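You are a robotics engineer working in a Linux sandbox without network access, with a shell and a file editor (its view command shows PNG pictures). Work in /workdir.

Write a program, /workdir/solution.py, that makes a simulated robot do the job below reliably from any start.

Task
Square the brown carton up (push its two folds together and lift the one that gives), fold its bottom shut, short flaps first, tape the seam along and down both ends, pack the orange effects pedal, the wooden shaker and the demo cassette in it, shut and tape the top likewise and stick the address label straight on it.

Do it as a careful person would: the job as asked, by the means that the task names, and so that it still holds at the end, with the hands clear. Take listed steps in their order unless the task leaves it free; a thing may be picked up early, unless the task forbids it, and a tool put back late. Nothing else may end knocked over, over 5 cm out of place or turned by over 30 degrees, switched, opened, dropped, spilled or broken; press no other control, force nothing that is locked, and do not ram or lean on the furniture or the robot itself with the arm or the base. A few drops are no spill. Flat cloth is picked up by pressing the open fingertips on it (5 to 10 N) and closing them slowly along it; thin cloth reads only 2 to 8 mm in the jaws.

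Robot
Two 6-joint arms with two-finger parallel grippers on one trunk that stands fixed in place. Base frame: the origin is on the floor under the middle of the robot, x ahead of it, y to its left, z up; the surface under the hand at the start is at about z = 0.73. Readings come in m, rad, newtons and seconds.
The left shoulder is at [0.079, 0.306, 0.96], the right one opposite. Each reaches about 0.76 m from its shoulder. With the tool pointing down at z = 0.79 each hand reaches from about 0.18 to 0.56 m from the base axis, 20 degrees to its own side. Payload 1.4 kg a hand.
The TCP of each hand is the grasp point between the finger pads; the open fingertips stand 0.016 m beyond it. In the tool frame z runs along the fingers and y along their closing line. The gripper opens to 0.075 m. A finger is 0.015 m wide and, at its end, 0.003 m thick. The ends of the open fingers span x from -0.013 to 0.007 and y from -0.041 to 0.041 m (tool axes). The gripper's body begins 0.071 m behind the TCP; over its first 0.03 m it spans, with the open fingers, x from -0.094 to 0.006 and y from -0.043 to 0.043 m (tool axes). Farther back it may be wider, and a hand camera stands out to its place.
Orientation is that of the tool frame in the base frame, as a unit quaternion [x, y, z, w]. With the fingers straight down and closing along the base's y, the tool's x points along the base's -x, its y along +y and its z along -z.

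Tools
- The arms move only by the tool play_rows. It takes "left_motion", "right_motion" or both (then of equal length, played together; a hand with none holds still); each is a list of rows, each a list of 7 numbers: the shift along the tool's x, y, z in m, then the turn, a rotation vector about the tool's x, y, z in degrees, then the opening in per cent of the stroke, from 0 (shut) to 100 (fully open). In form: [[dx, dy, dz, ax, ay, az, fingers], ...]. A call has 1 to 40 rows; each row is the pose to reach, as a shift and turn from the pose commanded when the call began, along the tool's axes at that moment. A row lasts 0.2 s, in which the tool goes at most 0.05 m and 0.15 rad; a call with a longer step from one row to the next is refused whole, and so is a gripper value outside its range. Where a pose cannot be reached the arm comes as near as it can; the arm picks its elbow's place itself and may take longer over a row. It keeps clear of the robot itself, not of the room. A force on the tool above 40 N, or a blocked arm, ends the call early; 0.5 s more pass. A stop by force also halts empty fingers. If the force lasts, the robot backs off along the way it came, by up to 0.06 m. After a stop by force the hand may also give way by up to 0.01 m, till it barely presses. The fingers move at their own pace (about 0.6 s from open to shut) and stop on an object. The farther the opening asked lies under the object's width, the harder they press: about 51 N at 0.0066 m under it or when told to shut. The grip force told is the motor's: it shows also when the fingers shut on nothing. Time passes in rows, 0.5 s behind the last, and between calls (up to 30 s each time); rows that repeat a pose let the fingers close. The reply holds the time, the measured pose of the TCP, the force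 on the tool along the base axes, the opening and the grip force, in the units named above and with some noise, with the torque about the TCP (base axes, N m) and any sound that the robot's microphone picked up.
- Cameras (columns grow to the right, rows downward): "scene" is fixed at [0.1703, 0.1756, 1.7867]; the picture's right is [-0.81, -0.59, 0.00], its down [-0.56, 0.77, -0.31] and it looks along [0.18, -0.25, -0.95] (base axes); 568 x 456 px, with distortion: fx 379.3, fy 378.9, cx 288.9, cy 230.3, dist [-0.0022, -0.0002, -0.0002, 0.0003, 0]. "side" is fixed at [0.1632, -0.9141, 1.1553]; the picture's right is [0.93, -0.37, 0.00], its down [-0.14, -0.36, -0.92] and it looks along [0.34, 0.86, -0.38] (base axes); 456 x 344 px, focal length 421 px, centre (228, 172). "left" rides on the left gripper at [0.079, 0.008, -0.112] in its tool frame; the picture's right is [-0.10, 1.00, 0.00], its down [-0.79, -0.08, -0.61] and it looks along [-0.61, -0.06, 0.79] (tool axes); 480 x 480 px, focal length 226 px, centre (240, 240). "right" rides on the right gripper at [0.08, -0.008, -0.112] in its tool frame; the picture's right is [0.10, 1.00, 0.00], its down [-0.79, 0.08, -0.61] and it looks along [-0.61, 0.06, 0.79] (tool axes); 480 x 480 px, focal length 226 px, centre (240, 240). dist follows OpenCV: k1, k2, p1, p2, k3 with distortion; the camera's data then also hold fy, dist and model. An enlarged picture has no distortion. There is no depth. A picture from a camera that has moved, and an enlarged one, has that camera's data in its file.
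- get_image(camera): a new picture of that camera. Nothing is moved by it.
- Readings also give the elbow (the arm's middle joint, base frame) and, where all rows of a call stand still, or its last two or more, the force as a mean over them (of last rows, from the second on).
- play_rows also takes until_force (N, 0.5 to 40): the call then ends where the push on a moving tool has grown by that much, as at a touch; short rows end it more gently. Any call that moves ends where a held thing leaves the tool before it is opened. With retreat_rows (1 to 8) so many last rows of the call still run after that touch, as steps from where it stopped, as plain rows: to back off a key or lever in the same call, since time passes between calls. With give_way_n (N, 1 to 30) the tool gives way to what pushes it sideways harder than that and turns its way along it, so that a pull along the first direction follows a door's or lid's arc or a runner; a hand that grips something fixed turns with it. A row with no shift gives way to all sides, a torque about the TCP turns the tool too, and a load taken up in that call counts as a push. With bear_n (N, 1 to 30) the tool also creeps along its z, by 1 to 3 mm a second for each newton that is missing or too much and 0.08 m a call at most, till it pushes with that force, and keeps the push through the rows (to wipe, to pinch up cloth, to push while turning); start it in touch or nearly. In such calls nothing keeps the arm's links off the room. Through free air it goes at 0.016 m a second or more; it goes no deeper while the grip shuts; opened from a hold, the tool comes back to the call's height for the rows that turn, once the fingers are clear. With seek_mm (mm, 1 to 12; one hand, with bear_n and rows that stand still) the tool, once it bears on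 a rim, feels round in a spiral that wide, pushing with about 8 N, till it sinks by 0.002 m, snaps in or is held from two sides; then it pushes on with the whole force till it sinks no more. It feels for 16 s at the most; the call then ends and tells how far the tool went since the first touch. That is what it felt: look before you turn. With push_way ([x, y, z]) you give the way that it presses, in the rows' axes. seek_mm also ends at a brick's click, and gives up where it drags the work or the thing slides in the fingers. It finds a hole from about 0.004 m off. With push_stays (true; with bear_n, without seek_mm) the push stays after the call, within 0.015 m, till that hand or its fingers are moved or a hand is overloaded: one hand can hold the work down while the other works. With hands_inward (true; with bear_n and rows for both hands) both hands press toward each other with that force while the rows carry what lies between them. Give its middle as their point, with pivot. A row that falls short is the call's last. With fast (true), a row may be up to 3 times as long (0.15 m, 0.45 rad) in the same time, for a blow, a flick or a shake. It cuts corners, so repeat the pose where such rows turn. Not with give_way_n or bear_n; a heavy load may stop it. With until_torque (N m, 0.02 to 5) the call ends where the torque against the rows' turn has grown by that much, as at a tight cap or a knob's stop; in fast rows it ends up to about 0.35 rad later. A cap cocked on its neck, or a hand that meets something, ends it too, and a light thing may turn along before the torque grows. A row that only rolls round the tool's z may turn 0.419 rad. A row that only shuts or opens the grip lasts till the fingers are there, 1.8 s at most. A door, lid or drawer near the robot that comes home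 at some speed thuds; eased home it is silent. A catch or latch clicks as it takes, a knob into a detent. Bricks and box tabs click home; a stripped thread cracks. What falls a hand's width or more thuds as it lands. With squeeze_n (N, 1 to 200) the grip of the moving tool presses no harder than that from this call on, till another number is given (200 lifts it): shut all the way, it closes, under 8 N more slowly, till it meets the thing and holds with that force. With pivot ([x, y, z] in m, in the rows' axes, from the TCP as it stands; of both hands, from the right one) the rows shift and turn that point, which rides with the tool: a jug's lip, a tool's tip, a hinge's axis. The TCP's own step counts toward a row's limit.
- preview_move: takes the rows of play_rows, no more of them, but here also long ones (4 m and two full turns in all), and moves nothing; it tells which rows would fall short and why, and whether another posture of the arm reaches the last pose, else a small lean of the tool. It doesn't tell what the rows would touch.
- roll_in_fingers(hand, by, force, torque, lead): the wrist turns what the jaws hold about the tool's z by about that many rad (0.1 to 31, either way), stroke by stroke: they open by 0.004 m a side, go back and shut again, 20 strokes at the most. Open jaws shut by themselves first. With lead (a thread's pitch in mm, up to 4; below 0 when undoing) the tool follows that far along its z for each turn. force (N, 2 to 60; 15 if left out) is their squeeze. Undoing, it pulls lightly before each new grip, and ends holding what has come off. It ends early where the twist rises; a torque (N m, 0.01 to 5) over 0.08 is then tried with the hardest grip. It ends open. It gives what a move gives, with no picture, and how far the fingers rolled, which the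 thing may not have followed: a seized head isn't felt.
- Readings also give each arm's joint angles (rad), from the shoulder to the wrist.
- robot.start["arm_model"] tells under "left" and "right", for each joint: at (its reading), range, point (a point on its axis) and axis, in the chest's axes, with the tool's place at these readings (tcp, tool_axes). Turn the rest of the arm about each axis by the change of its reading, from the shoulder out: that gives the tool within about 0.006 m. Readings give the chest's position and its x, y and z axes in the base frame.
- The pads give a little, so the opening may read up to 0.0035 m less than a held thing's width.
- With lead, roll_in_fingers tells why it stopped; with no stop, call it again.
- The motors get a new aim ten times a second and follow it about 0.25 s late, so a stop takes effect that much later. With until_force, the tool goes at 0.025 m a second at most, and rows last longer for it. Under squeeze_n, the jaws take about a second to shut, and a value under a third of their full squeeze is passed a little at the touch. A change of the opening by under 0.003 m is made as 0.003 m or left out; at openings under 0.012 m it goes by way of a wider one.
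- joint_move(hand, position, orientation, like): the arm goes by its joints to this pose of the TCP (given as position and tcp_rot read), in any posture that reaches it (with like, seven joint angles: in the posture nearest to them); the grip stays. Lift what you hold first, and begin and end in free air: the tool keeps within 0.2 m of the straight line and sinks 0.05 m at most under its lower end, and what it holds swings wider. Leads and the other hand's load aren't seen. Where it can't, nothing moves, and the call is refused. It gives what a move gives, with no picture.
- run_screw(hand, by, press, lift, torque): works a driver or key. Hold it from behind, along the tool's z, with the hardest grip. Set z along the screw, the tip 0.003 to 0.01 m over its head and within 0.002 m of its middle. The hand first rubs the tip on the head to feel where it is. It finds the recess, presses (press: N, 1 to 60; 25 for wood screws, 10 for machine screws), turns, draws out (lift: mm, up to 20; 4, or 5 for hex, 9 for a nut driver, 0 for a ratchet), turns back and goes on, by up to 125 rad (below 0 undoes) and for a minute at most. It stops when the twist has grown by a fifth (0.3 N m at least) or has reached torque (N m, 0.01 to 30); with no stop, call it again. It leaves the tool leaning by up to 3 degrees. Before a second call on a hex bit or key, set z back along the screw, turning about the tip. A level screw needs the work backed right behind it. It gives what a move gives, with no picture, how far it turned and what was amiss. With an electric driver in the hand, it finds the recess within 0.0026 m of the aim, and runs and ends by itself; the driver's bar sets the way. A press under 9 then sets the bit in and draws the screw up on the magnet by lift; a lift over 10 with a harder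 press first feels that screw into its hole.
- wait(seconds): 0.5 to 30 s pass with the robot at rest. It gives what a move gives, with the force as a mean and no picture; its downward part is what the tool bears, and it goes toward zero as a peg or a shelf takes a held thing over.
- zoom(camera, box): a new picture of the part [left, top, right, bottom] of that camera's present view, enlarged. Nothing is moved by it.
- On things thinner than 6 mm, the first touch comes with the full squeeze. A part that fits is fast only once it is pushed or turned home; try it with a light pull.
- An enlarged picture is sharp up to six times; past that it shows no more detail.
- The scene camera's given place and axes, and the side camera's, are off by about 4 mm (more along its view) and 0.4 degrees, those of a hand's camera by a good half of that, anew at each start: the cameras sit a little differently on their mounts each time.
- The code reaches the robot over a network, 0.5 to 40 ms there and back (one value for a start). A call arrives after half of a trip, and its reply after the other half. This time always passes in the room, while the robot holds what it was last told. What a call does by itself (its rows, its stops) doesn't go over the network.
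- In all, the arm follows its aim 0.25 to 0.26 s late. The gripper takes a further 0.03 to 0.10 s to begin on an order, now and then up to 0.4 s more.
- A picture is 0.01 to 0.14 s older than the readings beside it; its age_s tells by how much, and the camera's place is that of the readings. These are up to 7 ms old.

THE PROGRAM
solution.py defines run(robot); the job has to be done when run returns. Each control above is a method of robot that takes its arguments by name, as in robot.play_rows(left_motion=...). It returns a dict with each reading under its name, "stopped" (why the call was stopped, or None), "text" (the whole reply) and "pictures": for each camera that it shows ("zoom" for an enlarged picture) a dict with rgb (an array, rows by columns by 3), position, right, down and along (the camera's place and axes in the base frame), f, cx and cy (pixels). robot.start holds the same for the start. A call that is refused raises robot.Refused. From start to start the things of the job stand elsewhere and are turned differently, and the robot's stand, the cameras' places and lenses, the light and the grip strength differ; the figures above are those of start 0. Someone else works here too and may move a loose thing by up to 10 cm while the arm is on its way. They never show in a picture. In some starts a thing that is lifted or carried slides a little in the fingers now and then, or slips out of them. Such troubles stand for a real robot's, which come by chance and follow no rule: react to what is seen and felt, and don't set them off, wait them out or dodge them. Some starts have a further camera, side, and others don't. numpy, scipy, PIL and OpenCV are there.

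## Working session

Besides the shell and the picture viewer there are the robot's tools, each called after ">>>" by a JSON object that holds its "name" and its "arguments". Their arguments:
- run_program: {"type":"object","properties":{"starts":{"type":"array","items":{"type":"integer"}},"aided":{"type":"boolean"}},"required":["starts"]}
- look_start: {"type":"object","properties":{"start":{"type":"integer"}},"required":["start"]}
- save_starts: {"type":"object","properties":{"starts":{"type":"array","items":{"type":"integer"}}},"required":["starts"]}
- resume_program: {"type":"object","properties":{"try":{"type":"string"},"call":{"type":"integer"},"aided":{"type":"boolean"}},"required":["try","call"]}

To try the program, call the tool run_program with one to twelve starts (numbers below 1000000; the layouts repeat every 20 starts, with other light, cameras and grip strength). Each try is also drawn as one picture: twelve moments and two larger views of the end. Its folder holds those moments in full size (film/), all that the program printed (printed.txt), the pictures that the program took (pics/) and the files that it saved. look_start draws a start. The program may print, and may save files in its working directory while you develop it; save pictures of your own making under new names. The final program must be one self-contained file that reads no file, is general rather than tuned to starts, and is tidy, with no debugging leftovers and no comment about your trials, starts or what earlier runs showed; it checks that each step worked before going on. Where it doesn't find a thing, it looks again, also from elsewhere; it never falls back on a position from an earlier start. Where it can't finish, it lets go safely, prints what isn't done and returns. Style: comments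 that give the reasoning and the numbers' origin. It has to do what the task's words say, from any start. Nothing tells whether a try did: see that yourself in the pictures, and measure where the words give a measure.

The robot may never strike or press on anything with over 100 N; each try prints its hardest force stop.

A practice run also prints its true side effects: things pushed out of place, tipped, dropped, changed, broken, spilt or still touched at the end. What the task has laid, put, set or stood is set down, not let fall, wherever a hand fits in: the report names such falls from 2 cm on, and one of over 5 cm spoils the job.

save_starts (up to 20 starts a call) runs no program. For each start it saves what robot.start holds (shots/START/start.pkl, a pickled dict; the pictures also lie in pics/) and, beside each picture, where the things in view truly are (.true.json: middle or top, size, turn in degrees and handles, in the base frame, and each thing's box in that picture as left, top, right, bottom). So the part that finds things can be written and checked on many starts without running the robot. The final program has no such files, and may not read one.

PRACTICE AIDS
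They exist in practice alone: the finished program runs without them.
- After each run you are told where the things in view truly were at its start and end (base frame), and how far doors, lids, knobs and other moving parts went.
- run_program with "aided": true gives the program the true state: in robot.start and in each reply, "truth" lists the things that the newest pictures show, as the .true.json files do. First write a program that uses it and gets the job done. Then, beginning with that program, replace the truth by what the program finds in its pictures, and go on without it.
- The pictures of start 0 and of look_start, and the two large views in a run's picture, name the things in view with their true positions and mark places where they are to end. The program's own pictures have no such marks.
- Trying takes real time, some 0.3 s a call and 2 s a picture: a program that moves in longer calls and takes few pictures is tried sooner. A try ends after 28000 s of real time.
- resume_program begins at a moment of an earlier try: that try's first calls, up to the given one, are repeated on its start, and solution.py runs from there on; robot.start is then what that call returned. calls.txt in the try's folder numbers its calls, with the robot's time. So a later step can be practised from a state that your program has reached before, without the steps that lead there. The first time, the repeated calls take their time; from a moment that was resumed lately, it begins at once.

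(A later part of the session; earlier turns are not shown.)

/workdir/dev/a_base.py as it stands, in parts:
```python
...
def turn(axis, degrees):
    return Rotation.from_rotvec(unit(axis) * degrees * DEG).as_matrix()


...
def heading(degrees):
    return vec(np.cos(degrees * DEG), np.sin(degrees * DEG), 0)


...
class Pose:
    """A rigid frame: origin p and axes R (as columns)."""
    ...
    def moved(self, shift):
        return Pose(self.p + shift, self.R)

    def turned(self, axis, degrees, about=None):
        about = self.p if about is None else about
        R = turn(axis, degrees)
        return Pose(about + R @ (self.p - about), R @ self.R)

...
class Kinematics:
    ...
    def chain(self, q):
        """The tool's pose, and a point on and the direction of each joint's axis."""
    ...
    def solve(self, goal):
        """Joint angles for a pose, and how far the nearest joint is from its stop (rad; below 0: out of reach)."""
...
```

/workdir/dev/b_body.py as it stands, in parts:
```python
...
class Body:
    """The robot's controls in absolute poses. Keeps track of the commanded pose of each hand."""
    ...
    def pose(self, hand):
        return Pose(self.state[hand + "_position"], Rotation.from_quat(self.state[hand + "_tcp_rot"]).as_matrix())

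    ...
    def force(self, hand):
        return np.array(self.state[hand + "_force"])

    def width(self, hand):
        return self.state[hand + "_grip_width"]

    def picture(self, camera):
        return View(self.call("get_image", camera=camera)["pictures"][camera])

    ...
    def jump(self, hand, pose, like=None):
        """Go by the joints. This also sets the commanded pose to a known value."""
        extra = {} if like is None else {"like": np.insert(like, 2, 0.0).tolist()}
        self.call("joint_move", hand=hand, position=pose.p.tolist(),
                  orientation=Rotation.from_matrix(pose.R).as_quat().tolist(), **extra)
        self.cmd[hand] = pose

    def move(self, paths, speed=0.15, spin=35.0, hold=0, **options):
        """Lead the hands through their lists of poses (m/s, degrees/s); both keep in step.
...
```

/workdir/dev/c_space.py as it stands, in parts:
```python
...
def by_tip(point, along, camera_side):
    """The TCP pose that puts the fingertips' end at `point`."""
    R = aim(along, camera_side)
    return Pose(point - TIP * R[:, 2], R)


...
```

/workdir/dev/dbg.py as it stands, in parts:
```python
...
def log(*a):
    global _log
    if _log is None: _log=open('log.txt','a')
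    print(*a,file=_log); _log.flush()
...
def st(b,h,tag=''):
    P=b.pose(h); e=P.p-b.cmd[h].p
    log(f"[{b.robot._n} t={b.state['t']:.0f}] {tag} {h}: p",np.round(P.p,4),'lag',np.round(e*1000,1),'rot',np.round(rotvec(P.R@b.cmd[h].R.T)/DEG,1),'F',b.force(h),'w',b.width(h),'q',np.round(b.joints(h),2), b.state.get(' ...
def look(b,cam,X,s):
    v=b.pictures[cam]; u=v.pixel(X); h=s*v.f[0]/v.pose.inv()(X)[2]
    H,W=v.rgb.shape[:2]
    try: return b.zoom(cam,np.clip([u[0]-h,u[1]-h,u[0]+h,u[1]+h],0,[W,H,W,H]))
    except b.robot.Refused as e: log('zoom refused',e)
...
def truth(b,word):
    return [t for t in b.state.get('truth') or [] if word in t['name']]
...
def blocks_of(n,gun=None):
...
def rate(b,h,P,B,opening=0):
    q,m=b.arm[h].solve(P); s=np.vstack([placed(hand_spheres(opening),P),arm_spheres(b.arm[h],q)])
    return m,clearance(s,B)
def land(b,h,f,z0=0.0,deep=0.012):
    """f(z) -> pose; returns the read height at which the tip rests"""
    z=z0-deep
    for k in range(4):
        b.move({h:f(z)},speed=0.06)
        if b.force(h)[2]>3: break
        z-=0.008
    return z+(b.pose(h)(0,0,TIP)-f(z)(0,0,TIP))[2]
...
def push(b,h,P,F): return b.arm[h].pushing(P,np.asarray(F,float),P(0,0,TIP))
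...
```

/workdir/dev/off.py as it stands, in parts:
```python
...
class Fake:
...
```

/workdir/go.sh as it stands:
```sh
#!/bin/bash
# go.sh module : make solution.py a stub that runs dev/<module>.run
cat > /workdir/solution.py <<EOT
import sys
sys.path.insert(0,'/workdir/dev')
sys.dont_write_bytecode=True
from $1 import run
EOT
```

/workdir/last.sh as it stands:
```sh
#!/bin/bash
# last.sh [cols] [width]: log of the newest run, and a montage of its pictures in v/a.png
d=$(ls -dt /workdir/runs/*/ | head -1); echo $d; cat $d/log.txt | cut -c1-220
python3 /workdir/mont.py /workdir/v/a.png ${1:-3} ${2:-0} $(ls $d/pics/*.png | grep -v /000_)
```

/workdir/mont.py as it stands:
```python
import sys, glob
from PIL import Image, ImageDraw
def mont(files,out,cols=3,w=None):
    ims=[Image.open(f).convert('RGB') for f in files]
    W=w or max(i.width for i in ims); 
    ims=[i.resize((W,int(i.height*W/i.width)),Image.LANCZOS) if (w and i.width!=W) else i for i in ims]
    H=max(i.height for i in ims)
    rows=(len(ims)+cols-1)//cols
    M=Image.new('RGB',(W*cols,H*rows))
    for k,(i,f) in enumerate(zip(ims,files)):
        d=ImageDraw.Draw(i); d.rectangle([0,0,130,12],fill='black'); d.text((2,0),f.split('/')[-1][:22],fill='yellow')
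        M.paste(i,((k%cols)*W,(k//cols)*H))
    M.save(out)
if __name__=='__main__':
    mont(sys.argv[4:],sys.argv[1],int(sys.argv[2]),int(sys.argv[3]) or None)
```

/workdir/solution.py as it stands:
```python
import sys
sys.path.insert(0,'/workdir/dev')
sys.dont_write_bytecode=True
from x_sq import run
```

View /workdir/v/a.png

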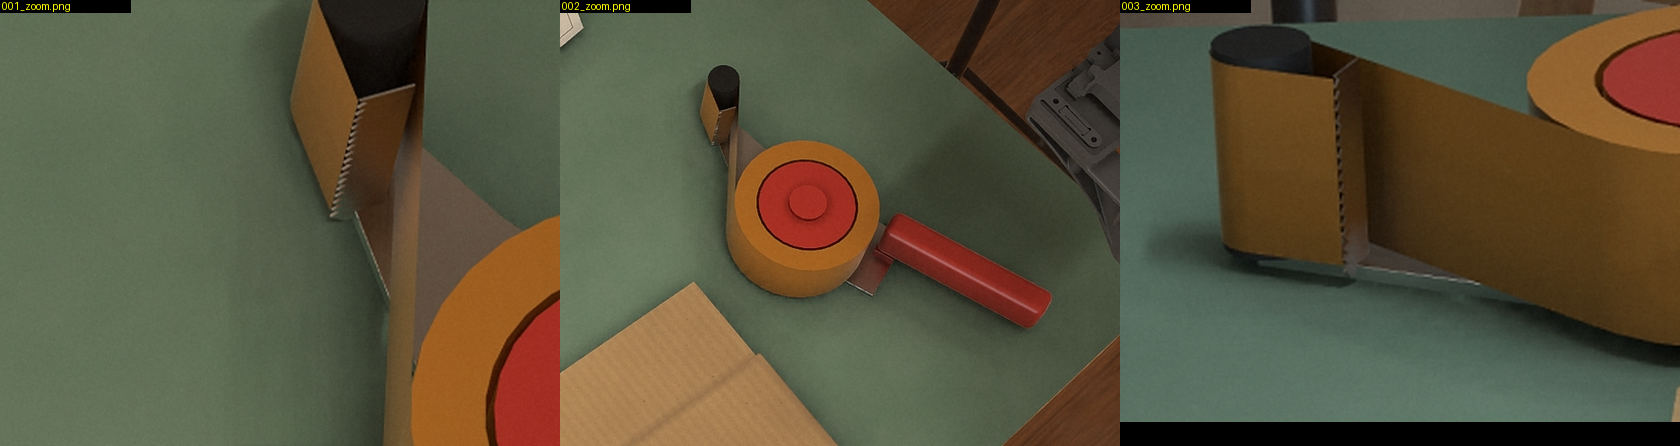

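```bash
cd /workdir/dev; cat > gunlib.py <<'E'
from dbg import *
ROLLER=vec(0.1415,-0.05,0)
def grip(gx,gam,flip=True,deep=0.0):
    z=vec(np.sin(gam*DEG),0,-np.cos(gam*DEG))
    return Pose(vec(gx,-0.017,0)+z*deep,aim(z,vec(1 if flip else -1,0,0)))
def gun(roller,t,psi):
    x=-(UP*np.cos(psi*DEG)+t*np.sin(psi*DEG)); z=np.cross(UP,t); R=np.column_stack([x,np.cross(z,x),z])
    return Pose(roller-R@ROLLER,R)
def jpath(b,h,P,n=6):
    q0=b.arm[h].solve(b.cmd[h])[0]; q1=b.arm[h].solve(P)[0]
    return [b.arm[h].chain(q0+(q1-q0)*s)[0] for s in np.linspace(0,1,n+1)[1:-1]]+[P]
E
cat > x_tape.py <<'E'
from gunlib import *
def run(robot):
    b=Body(robot); h='right'
    C=Pose([0.375,-0.185,0.73],turn(UP,-90)); u,v,_=C.R.T
    G0=Pose([0.424,-0.571,0.759],turn(UP,10)); B=blocks_of(9)
    g=grip(-0.055,25,deep=0.006)
    P=G0*g
    for a in range(0,40,2):
        Q=P.turned(UP,a)
        if b.arm[h].solve(Q)[1]>0.04: break
    log('turn',a,rate(b,h,Q,B,0.075),rate(b,h,Q.moved(0.15*UP),B))
    t=heading(150); S=C(0.17,0.06,0.012+0.012)
    at=lambda s,z,psi: gun(S+t*s+UP*z,t,psi)*g
    for k in [(0,0.08,20),(0,0,20),(0.1,0,20),(0.1,0.05,20),(0.1,0.05,-50)]: log(k,np.round(rate(b,h,at(*k),B),3))
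    L=lambda z: by_tip(C(-0.07,0.0,z),u*0.6-UP,-v)
    log(rate(b,'left',L(0.01),B))
    if not hasattr(robot,'joint_move'): return
    b.jump(h,Q.moved(0.1*UP)); b.move({h:[Q,0]},speed=0.08,hold=5); st(b,h,'grasp'); b.picture(h)
    b.move({h:Q.moved(0.17*UP)},speed=0.08,hold=2); st(b,h,'lift')
    b.jump('left',L(0.08)); b.move({'left':[0,L(0.02)]}); zl=land(b,'left',L,0.008); b.move({'left':push(b,'left',L(zl),-12*UP)})
    b.move({h:jpath(b,h,at(0,0.10,20))},hold=3); st(b,h,'above')
    def see(tag,s=0.05,cams=('side',)):
        X=(b.pose(h)*g.inv())(ROLLER)
        for c in cams: look(b,c,X,0.11)
        log(b.robot._n,tag,'roller',np.round(X,4),'F',b.force(h),'T',b.state[h+'_ft_torque'],'w',b.width(h),[(t['centre'],t['yaw'],t['tilt']) for t in truth(b,'gun')])
    see('above')
    for z in (0.03,0.01,0.0,-0.01):
        b.move({h:at(0,z,20)},speed=0.05,hold=3); see(f'down {z}')
    for s in (0.03,0.06,0.09,0.12):
        b.move({h:at(s,-0.01,20)},speed=0.04,hold=3); see(f'roll {s}')
    b.move({h:at(0.14,0.05,20)},speed=0.04,hold=3); see('lift',cams=('side','scene'))
    for psi in (0,-20,-40,-55):
        b.move({h:at(0.17,0.04,psi)},speed=0.04,hold=3); see(f'tilt {psi}')
    b.move({h:at(0.19,0.1,-55)},speed=0.04,hold=3); see(f'away',cams=('side','scene'))
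    log([t for t in b.state['truth'] if 'tape' in t['name']])
if __name__=='__main__':
    from off import Fake
    import dbg; dbg.log=log=print; run(Fake(9))
E
python3 x_tape.py; cd ..; ./go.sh x_tape
```

```text
turn 0 (np.float64(0.04734016016481002), np.float64(0.06293469780161415)) (np.float64(0.04734016016481002), np.float64(0.07517643418963776))
(0, 0.08, 20) [0.42  0.081]
(0, 0, 20) [0.42  0.081]
(0.1, 0, 20) [0.431 0.075]
(0.1, 0.05, 20) [0.431 0.073]
(0.1, 0.05, -50) [-0.748  0.023]
(np.float64(0.8430687790801314), np.float64(0.019646802051018687))
```

```bash
cd /workdir/dev; sed -i 's/t=heading(150); S=C(0.17,0.06/t=heading(118); S=C(0.2,0.09/' x_tape.py; python3 x_tape.py
```

```text
turn 0 (np.float64(0.04734016016481002), np.float64(0.06293469780161415)) (np.float64(0.04734016016481002), np.float64(0.07517643418963776))
(0, 0.08, 20) [0.806 0.079]
(0, 0, 20) [0.571 0.081]
(0.1, 0, 20) [0.359 0.077]
(0.1, 0.05, 20) [0.518 0.074]
(0.1, 0.05, -50) [0.252 0.061]
(np.float64(0.8430687790801314), np.float64(0.019646802051018687))
```

>>> {"name": "run_program", "arguments": {"starts": [9], "aided": true}}

```text
start 9: the program ran to its end; ended at 53 s after 40 calls; force stops 0; side effects: pk carton left is still touched; picture: runs/026_start9/film.png
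truly, at the start (base frame, m): brown carton middle [0.375, -0.185, 0.732], turned -90.0 degrees; orange effects pedal middle [0.564, -0.095, 0.749], turned -102.0 degrees; brown carton inside top [0.33, -0.185, 0.808], turned -90.0 degrees; wooden shaker middle [0.364, 0.108, 0.748], turned -13.0 degrees; demo cassette middle [0.565, -0.26, 0.765], turned -88.0 degrees; address label middle [0.5, 0.055, 0.805], turned -90.0 degrees; woofer middle [0.315, 0.365, 0.759], turned -90.0 degrees; brass thumb nut middle [0.295, 0.463, 0.737], turned -90.0 degrees; brass thumb nut middle [0.35, 0.463, 0.737], turned -90.0 degrees; woofer ring middle [0.315, 0.245, 0.735], turned -90.0 degrees; plywood frame middle [0.49, 0.385, 0.742], turned 0.0 degrees; brown carton left bottom flap middle [0.29, -0.155, 0.738], turned to 0.0 degrees (shut 90.0, open 0.0); brown carton front bottom flap middle [0.286, -0.185, 0.732], turned to 0.0 degrees (shut 90.0, open 0.0); brown carton left wall middle [0.375, -0.155, 0.738], turned to 2.0 degrees (shut 90.0, open 0.0); brown carton back bottom flap middle [0.286, -0.335, 0.741], turned to 0.0 degrees (shut 90.0, open 0.0); brown carton back wall middle [0.375, -0.335, 0.741], turned to 178.0 degrees (shut 90.0, open 0.0)
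truly, at the end (base frame, m): brown carton middle [0.376, -0.188, 0.732], turned -90.0 degrees; orange effects pedal middle [0.564, -0.095, 0.749], turned -102.0 degrees; brown carton inside top [0.331, -0.187, 0.808], turned -90.0 degrees; wooden shaker middle [0.364, 0.108, 0.748], turned -13.0 degrees; demo cassette middle [0.565, -0.26, 0.765], turned -88.0 degrees; address label middle [0.5, 0.055, 0.805], turned -90.0 degrees; brown carton left wall middle [0.376, -0.157, 0.738], turned to 2.0 degrees (shut 90.0, open 0.0); brown carton left top flap middle [0.461, -0.158, 0.738], turned to 0.0 degrees (shut 90.0, open 0.0); brown carton left bottom flap middle [0.291, -0.157, 0.738], turned to 0.0 degrees (shut 90.0, open 0.0); brown carton front top flap middle [0.465, -0.188, 0.732], turned to 0.0 degrees (shut 90.0, open 0.0); brown carton front bottom flap middle [0.287, -0.187, 0.732], turned to 0.0 degrees (shut 90.0, open 0.0); brown carton back top flap middle [0.464, -0.338, 0.741], turned to 0.0 degrees (shut 90.0, open 0.0); brown carton right top flap middle [0.46, -0.368, 0.734], turned to -0.0 degrees (shut 90.0, open 0.0); brown carton back wall middle [0.375, -0.337, 0.741], turned to 178.0 degrees (shut 90.0, open 0.0); label feeder middle [0.526, 0.055, 0.767], turned -90.0 degrees; brown carton right wall middle [0.375, -0.368, 0.734], turned to 2.0 degrees (shut 90.0, open 0.0)
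truly, parts that move: brown carton left bottom flap turns from 90 (shut) to 0 (open) degrees: 0 at the start, 0 to 0 on the way, 0 at the end; brown carton front bottom flap turns from 90 (shut) to 0 (open) degrees: 0 at the start, 0 to 0 on the way, 0 at the end; brown carton left wall turns from 90 (shut) to 0 (open) degrees: 2 at the start, 2 to 2 on the way, 2 at the end; brown carton back bottom flap turns from 90 (shut) to 0 (open) degrees: 0 at the start, 0 to 0 on the way, 0 at the end; brown carton back wall turns from 90 (shut) to 0 (open) degrees: 178 at the start, 178 to 178 on the way, 178 at the end; brown carton right wall turns from 90 (shut) to 0 (open) degrees: 2 at the start, 2 to 2 on the way, 2 at the end; brown carton right top flap turns from 90 (shut) to 0 (open) degrees: -0 at the start, -0 to -0 on the way, -0 at the end; brown carton right bottom flap turns from 90 (shut) to 0 (open) degrees: -0 at the start, -0 to -0 on the way, -0 at the end
```

```bash
cd /workdir; ./last.sh 6 330 | tail -n +8
```

```text
(np.float64(0.8430687790801314), np.float64(0.019646802051018687))
[3 t=6] grasp right: p [ 0.3758 -0.5972  0.7555] lag [ 0.5 -0.3  1.9] rot [-0.2  0.1  0.2] F [-0.9  0.6  1.1] w 0.0218 q [-0.99  0.75  1.92  0.28  1.18  2.01] 
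  !! call 5: stopped in row 13 (right hand): the held thing left the tool; the commanded pose is now the measured one
[5 t=8] lift right: p [ 0.3736 -0.5973  0.9199] lag [0. 0. 0.] rot [0. 0. 0.] F [-0.3  0.9  0.1] w 0.0 q [-0.99  0.4   1.72  0.84  1.19  2.01] stopped in row 13 (right hand): the held thing left the tool; the commanded p
[10 t=21] above right: p [ 0.4534 -0.3525  1.0468] lag [ 0.2 -1.2 -0.8] rot [ 0.2  0.2 -0.6] F [0.6 0.1 0. ] w 0.0 q [-0.3  -0.25  2.18  0.13  1.   -0.65] 
11 above roller [ 0.4641 -0.3856  0.8531] F [0.6 0.1 0. ] T [0.0, 0.01, 0.03] w 0.0 []
13 down 0.03 roller [ 0.4655 -0.386   0.7846] F [ 0.2 -0.3  0.6] T [0.01, 0.01, 0.02] w 0.0 []
15 down 0.01 roller [ 0.4667 -0.3861  0.7654] F [ 0.9 -0.1 -0.3] T [0.01, -0.03, -0.02] w 0.0 []
17 down 0.0 roller [ 0.4666 -0.3858  0.7558] F [ 0.9 -0.1 -0.3] T [-0.03, -0.01, -0.03] w 0.0 []
19 down -0.01 roller [ 0.4666 -0.3855  0.7461] F [ 0.5  0.4 -0.4] T [-0.01, 0.0, 0.03] w 0.0 []
21 roll 0.03 roller [ 0.4522 -0.3597  0.7431] F [ 0.1  0.5 -1. ] T [-0.01, 0.02, 0.02] w 0.0 []
23 roll 0.06 roller [ 0.4396 -0.3325  0.7444] F [ 0.4 -0.3  0.8] T [-0.02, 0.0, 0.02] w 0.0 []
25 roll 0.09 roller [ 0.4251 -0.3061  0.7443] F [ 1.5 -0.2 -0.3] T [-0.04, 0.03, 0.02] w 0.0 []
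27 roll 0.12 roller [ 0.4124 -0.2793  0.7455] F [-0.1 -0.5  0.1] T [-0.02, -0.02, 0.02] w 0.0 []
30 lift roller [ 0.4    -0.262   0.8015] F [ 0.   0.3 -0.3] T [-0.01, 0.01, 0.02] w 0.0 []
32 tilt 0 roller [ 0.3853 -0.2351  0.7928] F [-0.9  0.5  0.6] T [-0.01, -0.01, -0.03] w 0.0 []
34 tilt -20 roller [ 0.3874 -0.2356  0.793 ] F [-0.3 -0.1 -0.3] T [-0.04, -0.03, 0.04] w 0.0 []
36 tilt -40 roller [ 0.3865 -0.2357  0.7922] F [-0.3  0.4  0.7] T [-0.04, 0.02, -0.04] w 0.0 []
38 tilt -55 roller [ 0.3871 -0.2347  0.7914] F [-0.8  0.9  0.1] T [0.01, -0.03, 0.03] w 0.0 []
41 away roller [ 0.3779 -0.2195  0.8523] F [-0.5 -0.4 -0.5] T [0.01, -0.05, 0.01] w 0.0 []
[]
```

```bash
cd /workdir; d=runs/026_start9; python3 mont.py v/a.png 3 560 $d/pics/004_right.png $d/film/$(ls $d/film | sed -n 2p) $d/film/$(ls $d/film | sed -n 3p); ls $d/film
```

```text
00_0s.png
01_5s.png
02_11s.png
03_11s.png
04_21s.png
05_27s.png
06_32s.png
07_39s.png
08_44s.png
09_44s.png
10_50s.png
11_53s.png
```

View /workdir/v/a.png

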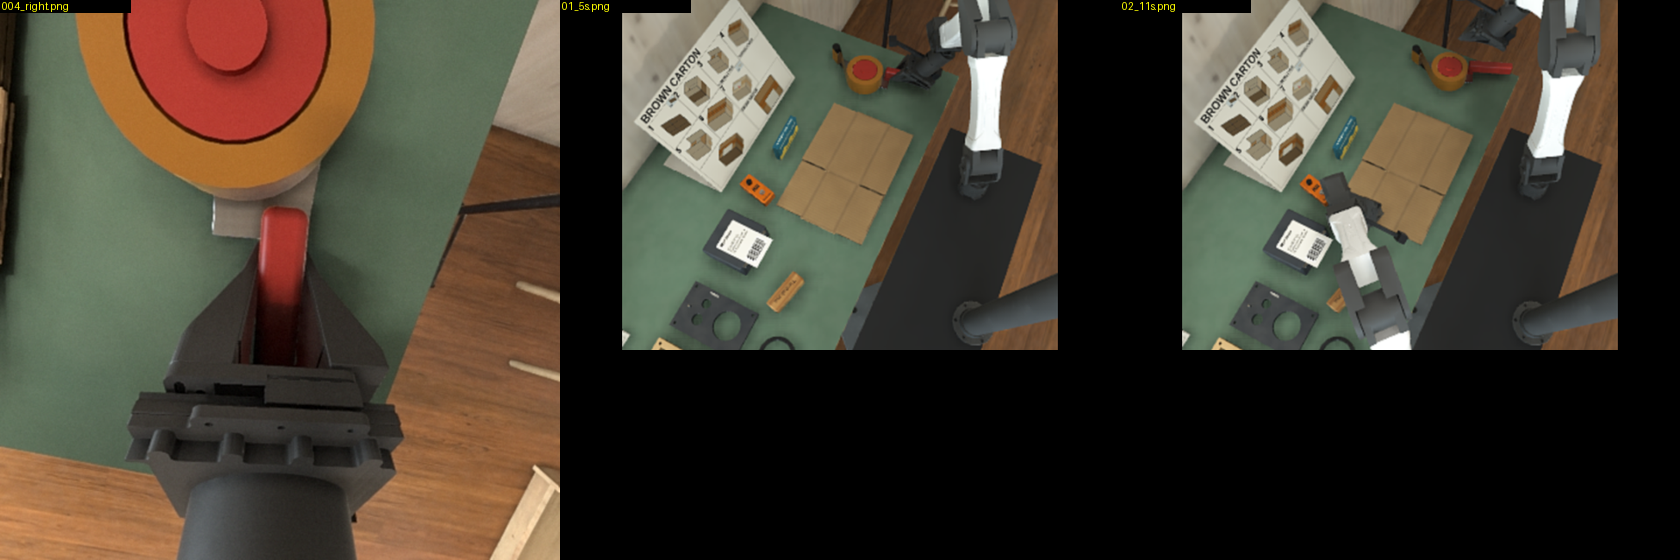

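```bash
cd /workdir/dev; cat > x_g.py <<'E'
from gunlib import *
def run(robot):
    b=Body(robot); h='right'
    G0=Pose([0.424,-0.571,0.759],turn(UP,10)); B=blocks_of(9)
    for gx,gam,deep in ((-0.04,25,0.008),(-0.04,5,0.008),(-0.055,25,0.006)):
        g=grip(gx,gam,deep=deep); P=G0*g
        for a in range(0,40,2):
            Q=P.turned(UP,a)
            if b.arm[h].solve(Q)[1]>0.04: break
        log('turn',a,gx,gam,deep)
        b.jump(h,Q.moved(0.1*UP)); b.move({h:[Q,0]},speed=0.08,hold=5); st(b,h,'grasp')
        for z in (0.02,0.04,0.07,0.1,0.14,0.17,0.17,0.1,0.05,0.01,0.0):
            if b.move({h:Q.moved(z*UP)},speed=0.08,hold=2): break
            look(b,'scene',G0(0,0,z),0.15)
            log(z,'z',b.pose(h).p[2],'F',b.force(h),'T',b.state[h+'_ft_torque'],'w',b.width(h),b.state[h+'_gripper_force'],[(t['centre'],t['yaw'],t['tilt']) for t in truth(b,'gun')])
        b.move({h:[100,100,100,100,Q.moved(0.1*UP)]})
        look(b,'scene',G0.p,0.15); t=truth(b,'gun')[0]; G0=Pose(t['centre'],turn(UP,t['yaw']))
E
cd ..; ./go.sh x_g
```

```text
(no output)
```

>>> {"name": "run_program", "arguments": {"starts": [9], "aided": true}}

```text
start 9: the program ran to its end; ended at 72 s after 78 calls; force stops 0; side effects: none; picture: runs/027_start9/film.png
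truly, at the start (base frame, m): brown carton middle [0.375, -0.185, 0.732], turned -90.0 degrees; orange effects pedal middle [0.564, -0.095, 0.749], turned -102.0 degrees; brown carton inside top [0.33, -0.185, 0.808], turned -90.0 degrees; wooden shaker middle [0.364, 0.108, 0.748], turned -13.0 degrees; demo cassette middle [0.565, -0.26, 0.765], turned -88.0 degrees; address label middle [0.5, 0.055, 0.805], turned -90.0 degrees; woofer middle [0.315, 0.365, 0.759], turned -90.0 degrees; brass thumb nut middle [0.295, 0.463, 0.737], turned -90.0 degrees; brass thumb nut middle [0.35, 0.463, 0.737], turned -90.0 degrees; woofer ring middle [0.315, 0.245, 0.735], turned -90.0 degrees; plywood frame middle [0.49, 0.385, 0.742], turned 0.0 degrees; brown carton left bottom flap middle [0.29, -0.155, 0.738], turned to 0.0 degrees (shut 90.0, open 0.0); brown carton front bottom flap middle [0.286, -0.185, 0.732], turned to 0.0 degrees (shut 90.0, open 0.0); brown carton left wall middle [0.375, -0.155, 0.738], turned to 2.0 degrees (shut 90.0, open 0.0); brown carton back bottom flap middle [0.286, -0.335, 0.741], turned to 0.0 degrees (shut 90.0, open 0.0); brown carton back wall middle [0.375, -0.335, 0.741], turned to 178.0 degrees (shut 90.0, open 0.0)
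truly, at the end (base frame, m): brown carton middle [0.375, -0.185, 0.732], turned -90.0 degrees; orange effects pedal middle [0.564, -0.095, 0.749], turned -102.0 degrees; brown carton inside top [0.33, -0.185, 0.808], turned -90.0 degrees; wooden shaker middle [0.364, 0.108, 0.748], turned -13.0 degrees; demo cassette middle [0.565, -0.26, 0.765], turned -88.0 degrees; address label middle [0.5, 0.055, 0.805], turned -90.0 degrees; red tape gun middle [0.432, -0.586, 0.759], turned 18.0 degrees; woofer middle [0.315, 0.365, 0.759], turned -90.0 degrees; brass thumb nut middle [0.295, 0.463, 0.737], turned -90.0 degrees; brass thumb nut middle [0.35, 0.463, 0.737], turned -90.0 degrees; woofer ring middle [0.315, 0.245, 0.735], turned -90.0 degrees; brown carton right wall middle [0.375, -0.365, 0.734], turned to 2.0 degrees (shut 90.0, open 0.0); brown carton right top flap middle [0.46, -0.365, 0.734], turned to -0.0 degrees (shut 90.0, open 0.0); plywood frame middle [0.49, 0.385, 0.742], turned 0.0 degrees; brown carton right bottom flap middle [0.29, -0.365, 0.734], turned to -0.0 degrees (shut 90.0, open 0.0); brown carton back wall middle [0.375, -0.335, 0.741], turned to 178.0 degrees (shut 90.0, open 0.0)
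truly, parts that move: brown carton left bottom flap turns from 90 (shut) to 0 (open) degrees: 0 at the start, 0 to 0 on the way, 0 at the end; brown carton front bottom flap turns from 90 (shut) to 0 (open) degrees: 0 at the start, 0 to 0 on the way, 0 at the end; brown carton left wall turns from 90 (shut) to 0 (open) degrees: 2 at the start, 2 to 2 on the way, 2 at the end; brown carton back bottom flap turns from 90 (shut) to 0 (open) degrees: 0 at the start, 0 to 0 on the way, 0 at the end; brown carton back wall turns from 90 (shut) to 0 (open) degrees: 178 at the start, 178 to 178 on the way, 178 at the end; brown carton right wall turns from 90 (shut) to 0 (open) degrees: 2 at the start, 2 to 2 on the way, 2 at the end; brown carton right top flap turns from 90 (shut) to 0 (open) degrees: -0 at the start, -0 to -0 on the way, -0 at the end; brown carton right bottom flap turns from 90 (shut) to 0 (open) degrees: -0 at the start, -0 to -0 on the way, -0 at the end
```

```bash
cd /workdir; ./last.sh 6 330 | cut -c1-170
```

```text
/workdir/runs/027_start9/
turn 2 -0.04 25 0.008
[3 t=5] grasp right: p [ 0.3917 -0.5976  0.7553] lag [ 0.8 -3.5  3.6] rot [-0.8 -0.1  0.1] F [-0.3 -0.4  1.6] w 0.0526 q [-0.96  0.78  1.87  0.3   1.18  2.01] 
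0.02 z 0.7608 F [-0.2  0.6 -2. ] T [-0.18, -0.11, 0.0] w 0.0526 59.5 [([0.419, -0.563, 0.763], 7.0, 2)]
0.04 z 0.7763 F [-0.6 -0.8 -2.7] T [-0.13, -0.06, -0.01] w 0.0526 58.6 [([0.413, -0.562, 0.772], 7.0, 5)]
0.07 z 0.8043 F [-0.2  0.6 -2.4] T [-0.15, -0.04, 0.01] w 0.0523 57.4 [([0.408, -0.561, 0.784], 7.0, 12)]
0.1 z 0.8318 F [ 1.  -0.1 -3. ] T [-0.12, -0.07, 0.04] w 0.0523 56.6 [([0.402, -0.561, 0.798], 7.0, 18)]
0.14 z 0.8707 F [ 0.3  0.7 -3. ] T [-0.08, -0.05, 0.03] w 0.0523 57.5 [([0.392, -0.565, 0.817], 6.0, 27)]
0.17 z 0.8997 F [-0.1 -0.4 -4.8] T [-0.13, 0.1, 0.01] w 0.0523 57.6 [([0.387, -0.567, 0.838], 6.0, 30)]
0.17 z 0.8997 F [-0.1  0.  -3.6] T [-0.11, 0.09, 0.0] w 0.0523 56.9 [([0.387, -0.567, 0.838], 6.0, 31)]
0.1 z 0.8651 F [ 0.3  0.2 -0.7] T [-0.18, -0.3, -0.03] w 0.0523 57.0 [([0.413, -0.582, 0.806], 5.0, 25)]
0.05 z 0.8151 F [-0.6 -0.5  0.3] T [-0.19, -0.36, -0.02] w 0.0523 57.6 [([0.425, -0.583, 0.779], 5.0, 18)]
0.01 z 0.7761 F [-0.4 -1.   1.8] T [0.11, -0.23, -0.08] w 0.0523 57.0 [([0.431, -0.578, 0.765], 6.0, 10)]
0.0 z 0.7664 F [-0.4 -0.3  3.9] T [0.16, 0.28, 0.03] w 0.0523 56.6 [([0.432, -0.577, 0.762], 6.0, 9)]
turn 12 -0.04 5 0.008
[29 t=29] grasp right: p [ 0.3963 -0.6071  0.7534] lag [ 2.  -2.7  2.4] rot [-0.6 -0.3 -0.5] F [-0.9 -0.5  1.4] w 0.0218 q [-0.86  0.84  1.58  0.67  1.5   2.  ] 
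0.02 z 0.7581 F [ 1.3 -0.8 -3.5] T [-0.14, -0.04, -0.02] w 0.0218 60.1 [([0.424, -0.577, 0.762], 17.0, 1)]
0.04 z 0.7718 F [-0.1  0.4 -4.6] T [-0.16, 0.22, 0.03] w 0.0218 59.9 [([0.414, -0.571, 0.775], 17.0, 4)]
0.07 z 0.8012 F [ 0.9  0.5 -3.3] T [-0.15, 0.19, -0.02] w 0.0218 60.1 [([0.416, -0.573, 0.804], 17.0, 4)]
0.1 z 0.8313 F [ 0.3 -0.2 -4.4] T [-0.14, 0.24, -0.01] w 0.0218 60.1 [([0.416, -0.574, 0.834], 17.0, 4)]
0.14 z 0.8707 F [ 0.6 -0.8 -4.6] T [-0.15, 0.22, 0.01] w 0.0218 59.7 [([0.417, -0.575, 0.874], 17.0, 4)]
0.17 z 0.9007 F [ 1.2 -0.4 -5. ] T [-0.18, 0.21, 0.0] w 0.0218 59.5 [([0.417, -0.575, 0.902], 17.0, 6)]
0.17 z 0.9008 F [-0.3  0.2 -3.9] T [-0.13, 0.2, -0.01] w 0.0218 60.0 [([0.417, -0.575, 0.902], 17.0, 6)]
0.1 z 0.84 F [-0.3 -0.2 -3. ] T [-0.13, 0.21, -0.04] w 0.0218 59.9 [([0.417, -0.576, 0.841], 17.0, 6)]
0.05 z 0.7905 F [-0.7 -0.3 -5.4] T [-0.14, 0.24, 0.0] w 0.0218 60.2 [([0.415, -0.574, 0.792], 17.0, 6)]
0.01 z 0.7633 F [-0.5  0.3 -1.5] T [-0.08, -0.24, 0.03] w 0.0218 59.6 [([0.426, -0.58, 0.766], 17.0, 3)]
0.0 z 0.7568 F [-0.9 -0.7  0.3] T [-0.06, -0.38, 0.02] w 0.0218 59.8 [([0.432, -0.581, 0.761], 17.0, 2)]
turn 0 -0.055 25 0.006
[55 t=53] grasp right: p [ 0.3864 -0.6147  0.7556] lag [-1.  -0.3  2. ] rot [-0.1  0.1 -0. ] F [0.  0.6 0. ] w 0.0218 q [-1.    0.86  1.7   0.46  1.15  1.85] 
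0.02 z 0.7614 F [ 0.2 -1.2 -3.3] T [-0.12, -0.03, -0.02] w 0.0218 60.1 [([0.428, -0.582, 0.763], 18.0, 1)]
0.04 z 0.7714 F [ 0.5 -0.5 -4.1] T [-0.17, 0.25, 0.01] w 0.0218 59.7 [([0.42, -0.578, 0.771], 18.0, 4)]
0.07 z 0.8019 F [ 0.1  0.3 -4.5] T [-0.14, 0.27, 0.0] w 0.0218 60.4 [([0.419, -0.578, 0.801], 18.0, 5)]
0.1 z 0.8323 F [-0.6  0.5 -5. ] T [-0.19, 0.25, -0.02] w 0.0218 59.4 [([0.42, -0.579, 0.831], 18.0, 5)]
0.14 z 0.8699 F [-0.1  0.3 -5. ] T [-0.16, 0.28, 0.01] w 0.0218 59.9 [([0.421, -0.581, 0.869], 18.0, 5)]
0.17 z 0.901 F [ 0.   0.5 -4.8] T [-0.17, 0.24, 0.04] w 0.0218 60.1 [([0.42, -0.58, 0.9], 18.0, 5)]
0.17 z 0.901 F [-1.6  0.3 -4.1] T [-0.16, 0.24, 0.01] w 0.0218 59.5 [([0.42, -0.58, 0.9], 18.0, 5)]
0.1 z 0.8383 F [-1.1  0.4 -3.8] T [-0.15, 0.29, -0.02] w 0.0218 59.8 [([0.421, -0.581, 0.838], 18.0, 4)]
0.05 z 0.7892 F [ 1.4 -1.4 -5.5] T [-0.15, 0.25, -0.02] w 0.0218 60.0 [([0.421, -0.581, 0.788], 18.0, 4)]
0.01 z 0.7607 F [-0.1 -0.4 -1.5] T [-0.11, -0.12, -0.05] w 0.0218 59.9 [([0.43, -0.586, 0.762], 18.0, 2)]
0.0 z 0.7566 F [-0.5 -0.6  0. ] T [0.07, -0.11, -0.02] w 0.0218 60.3 [([0.432, -0.586, 0.76], 18.0, 1)]
```

```bash
cd /workdir; ls dev; cat go.sh last.sh
```

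```text
a_base.py
b_body.py
c_space.py
dbg.py
gunlib.py
off.py
x_fr.py
x_g.py
x_grip.py
x_gunlook.py
x_k.py
x_sq.py
x_tape.py
y_reach.py
y_reach2.py
#!/bin/bash
# go.sh module : make solution.py a stub that runs dev/<module>.run
cat > /workdir/solution.py <<EOT
import sys
sys.path.insert(0,'/workdir/dev')
sys.dont_write_bytecode=True
from $1 import run
EOT
#!/bin/bash
# last.sh [cols] [width]: log of the newest run, and a montage of its pictures in v/a.png
d=$(ls -dt /workdir/runs/*/ | head -1); echo $d; cat $d/log.txt | cut -c1-220
python3 /workdir/mont.py /workdir/v/a.png ${1:-3} ${2:-0} $(ls $d/pics/*.png | grep -v /000_)
```

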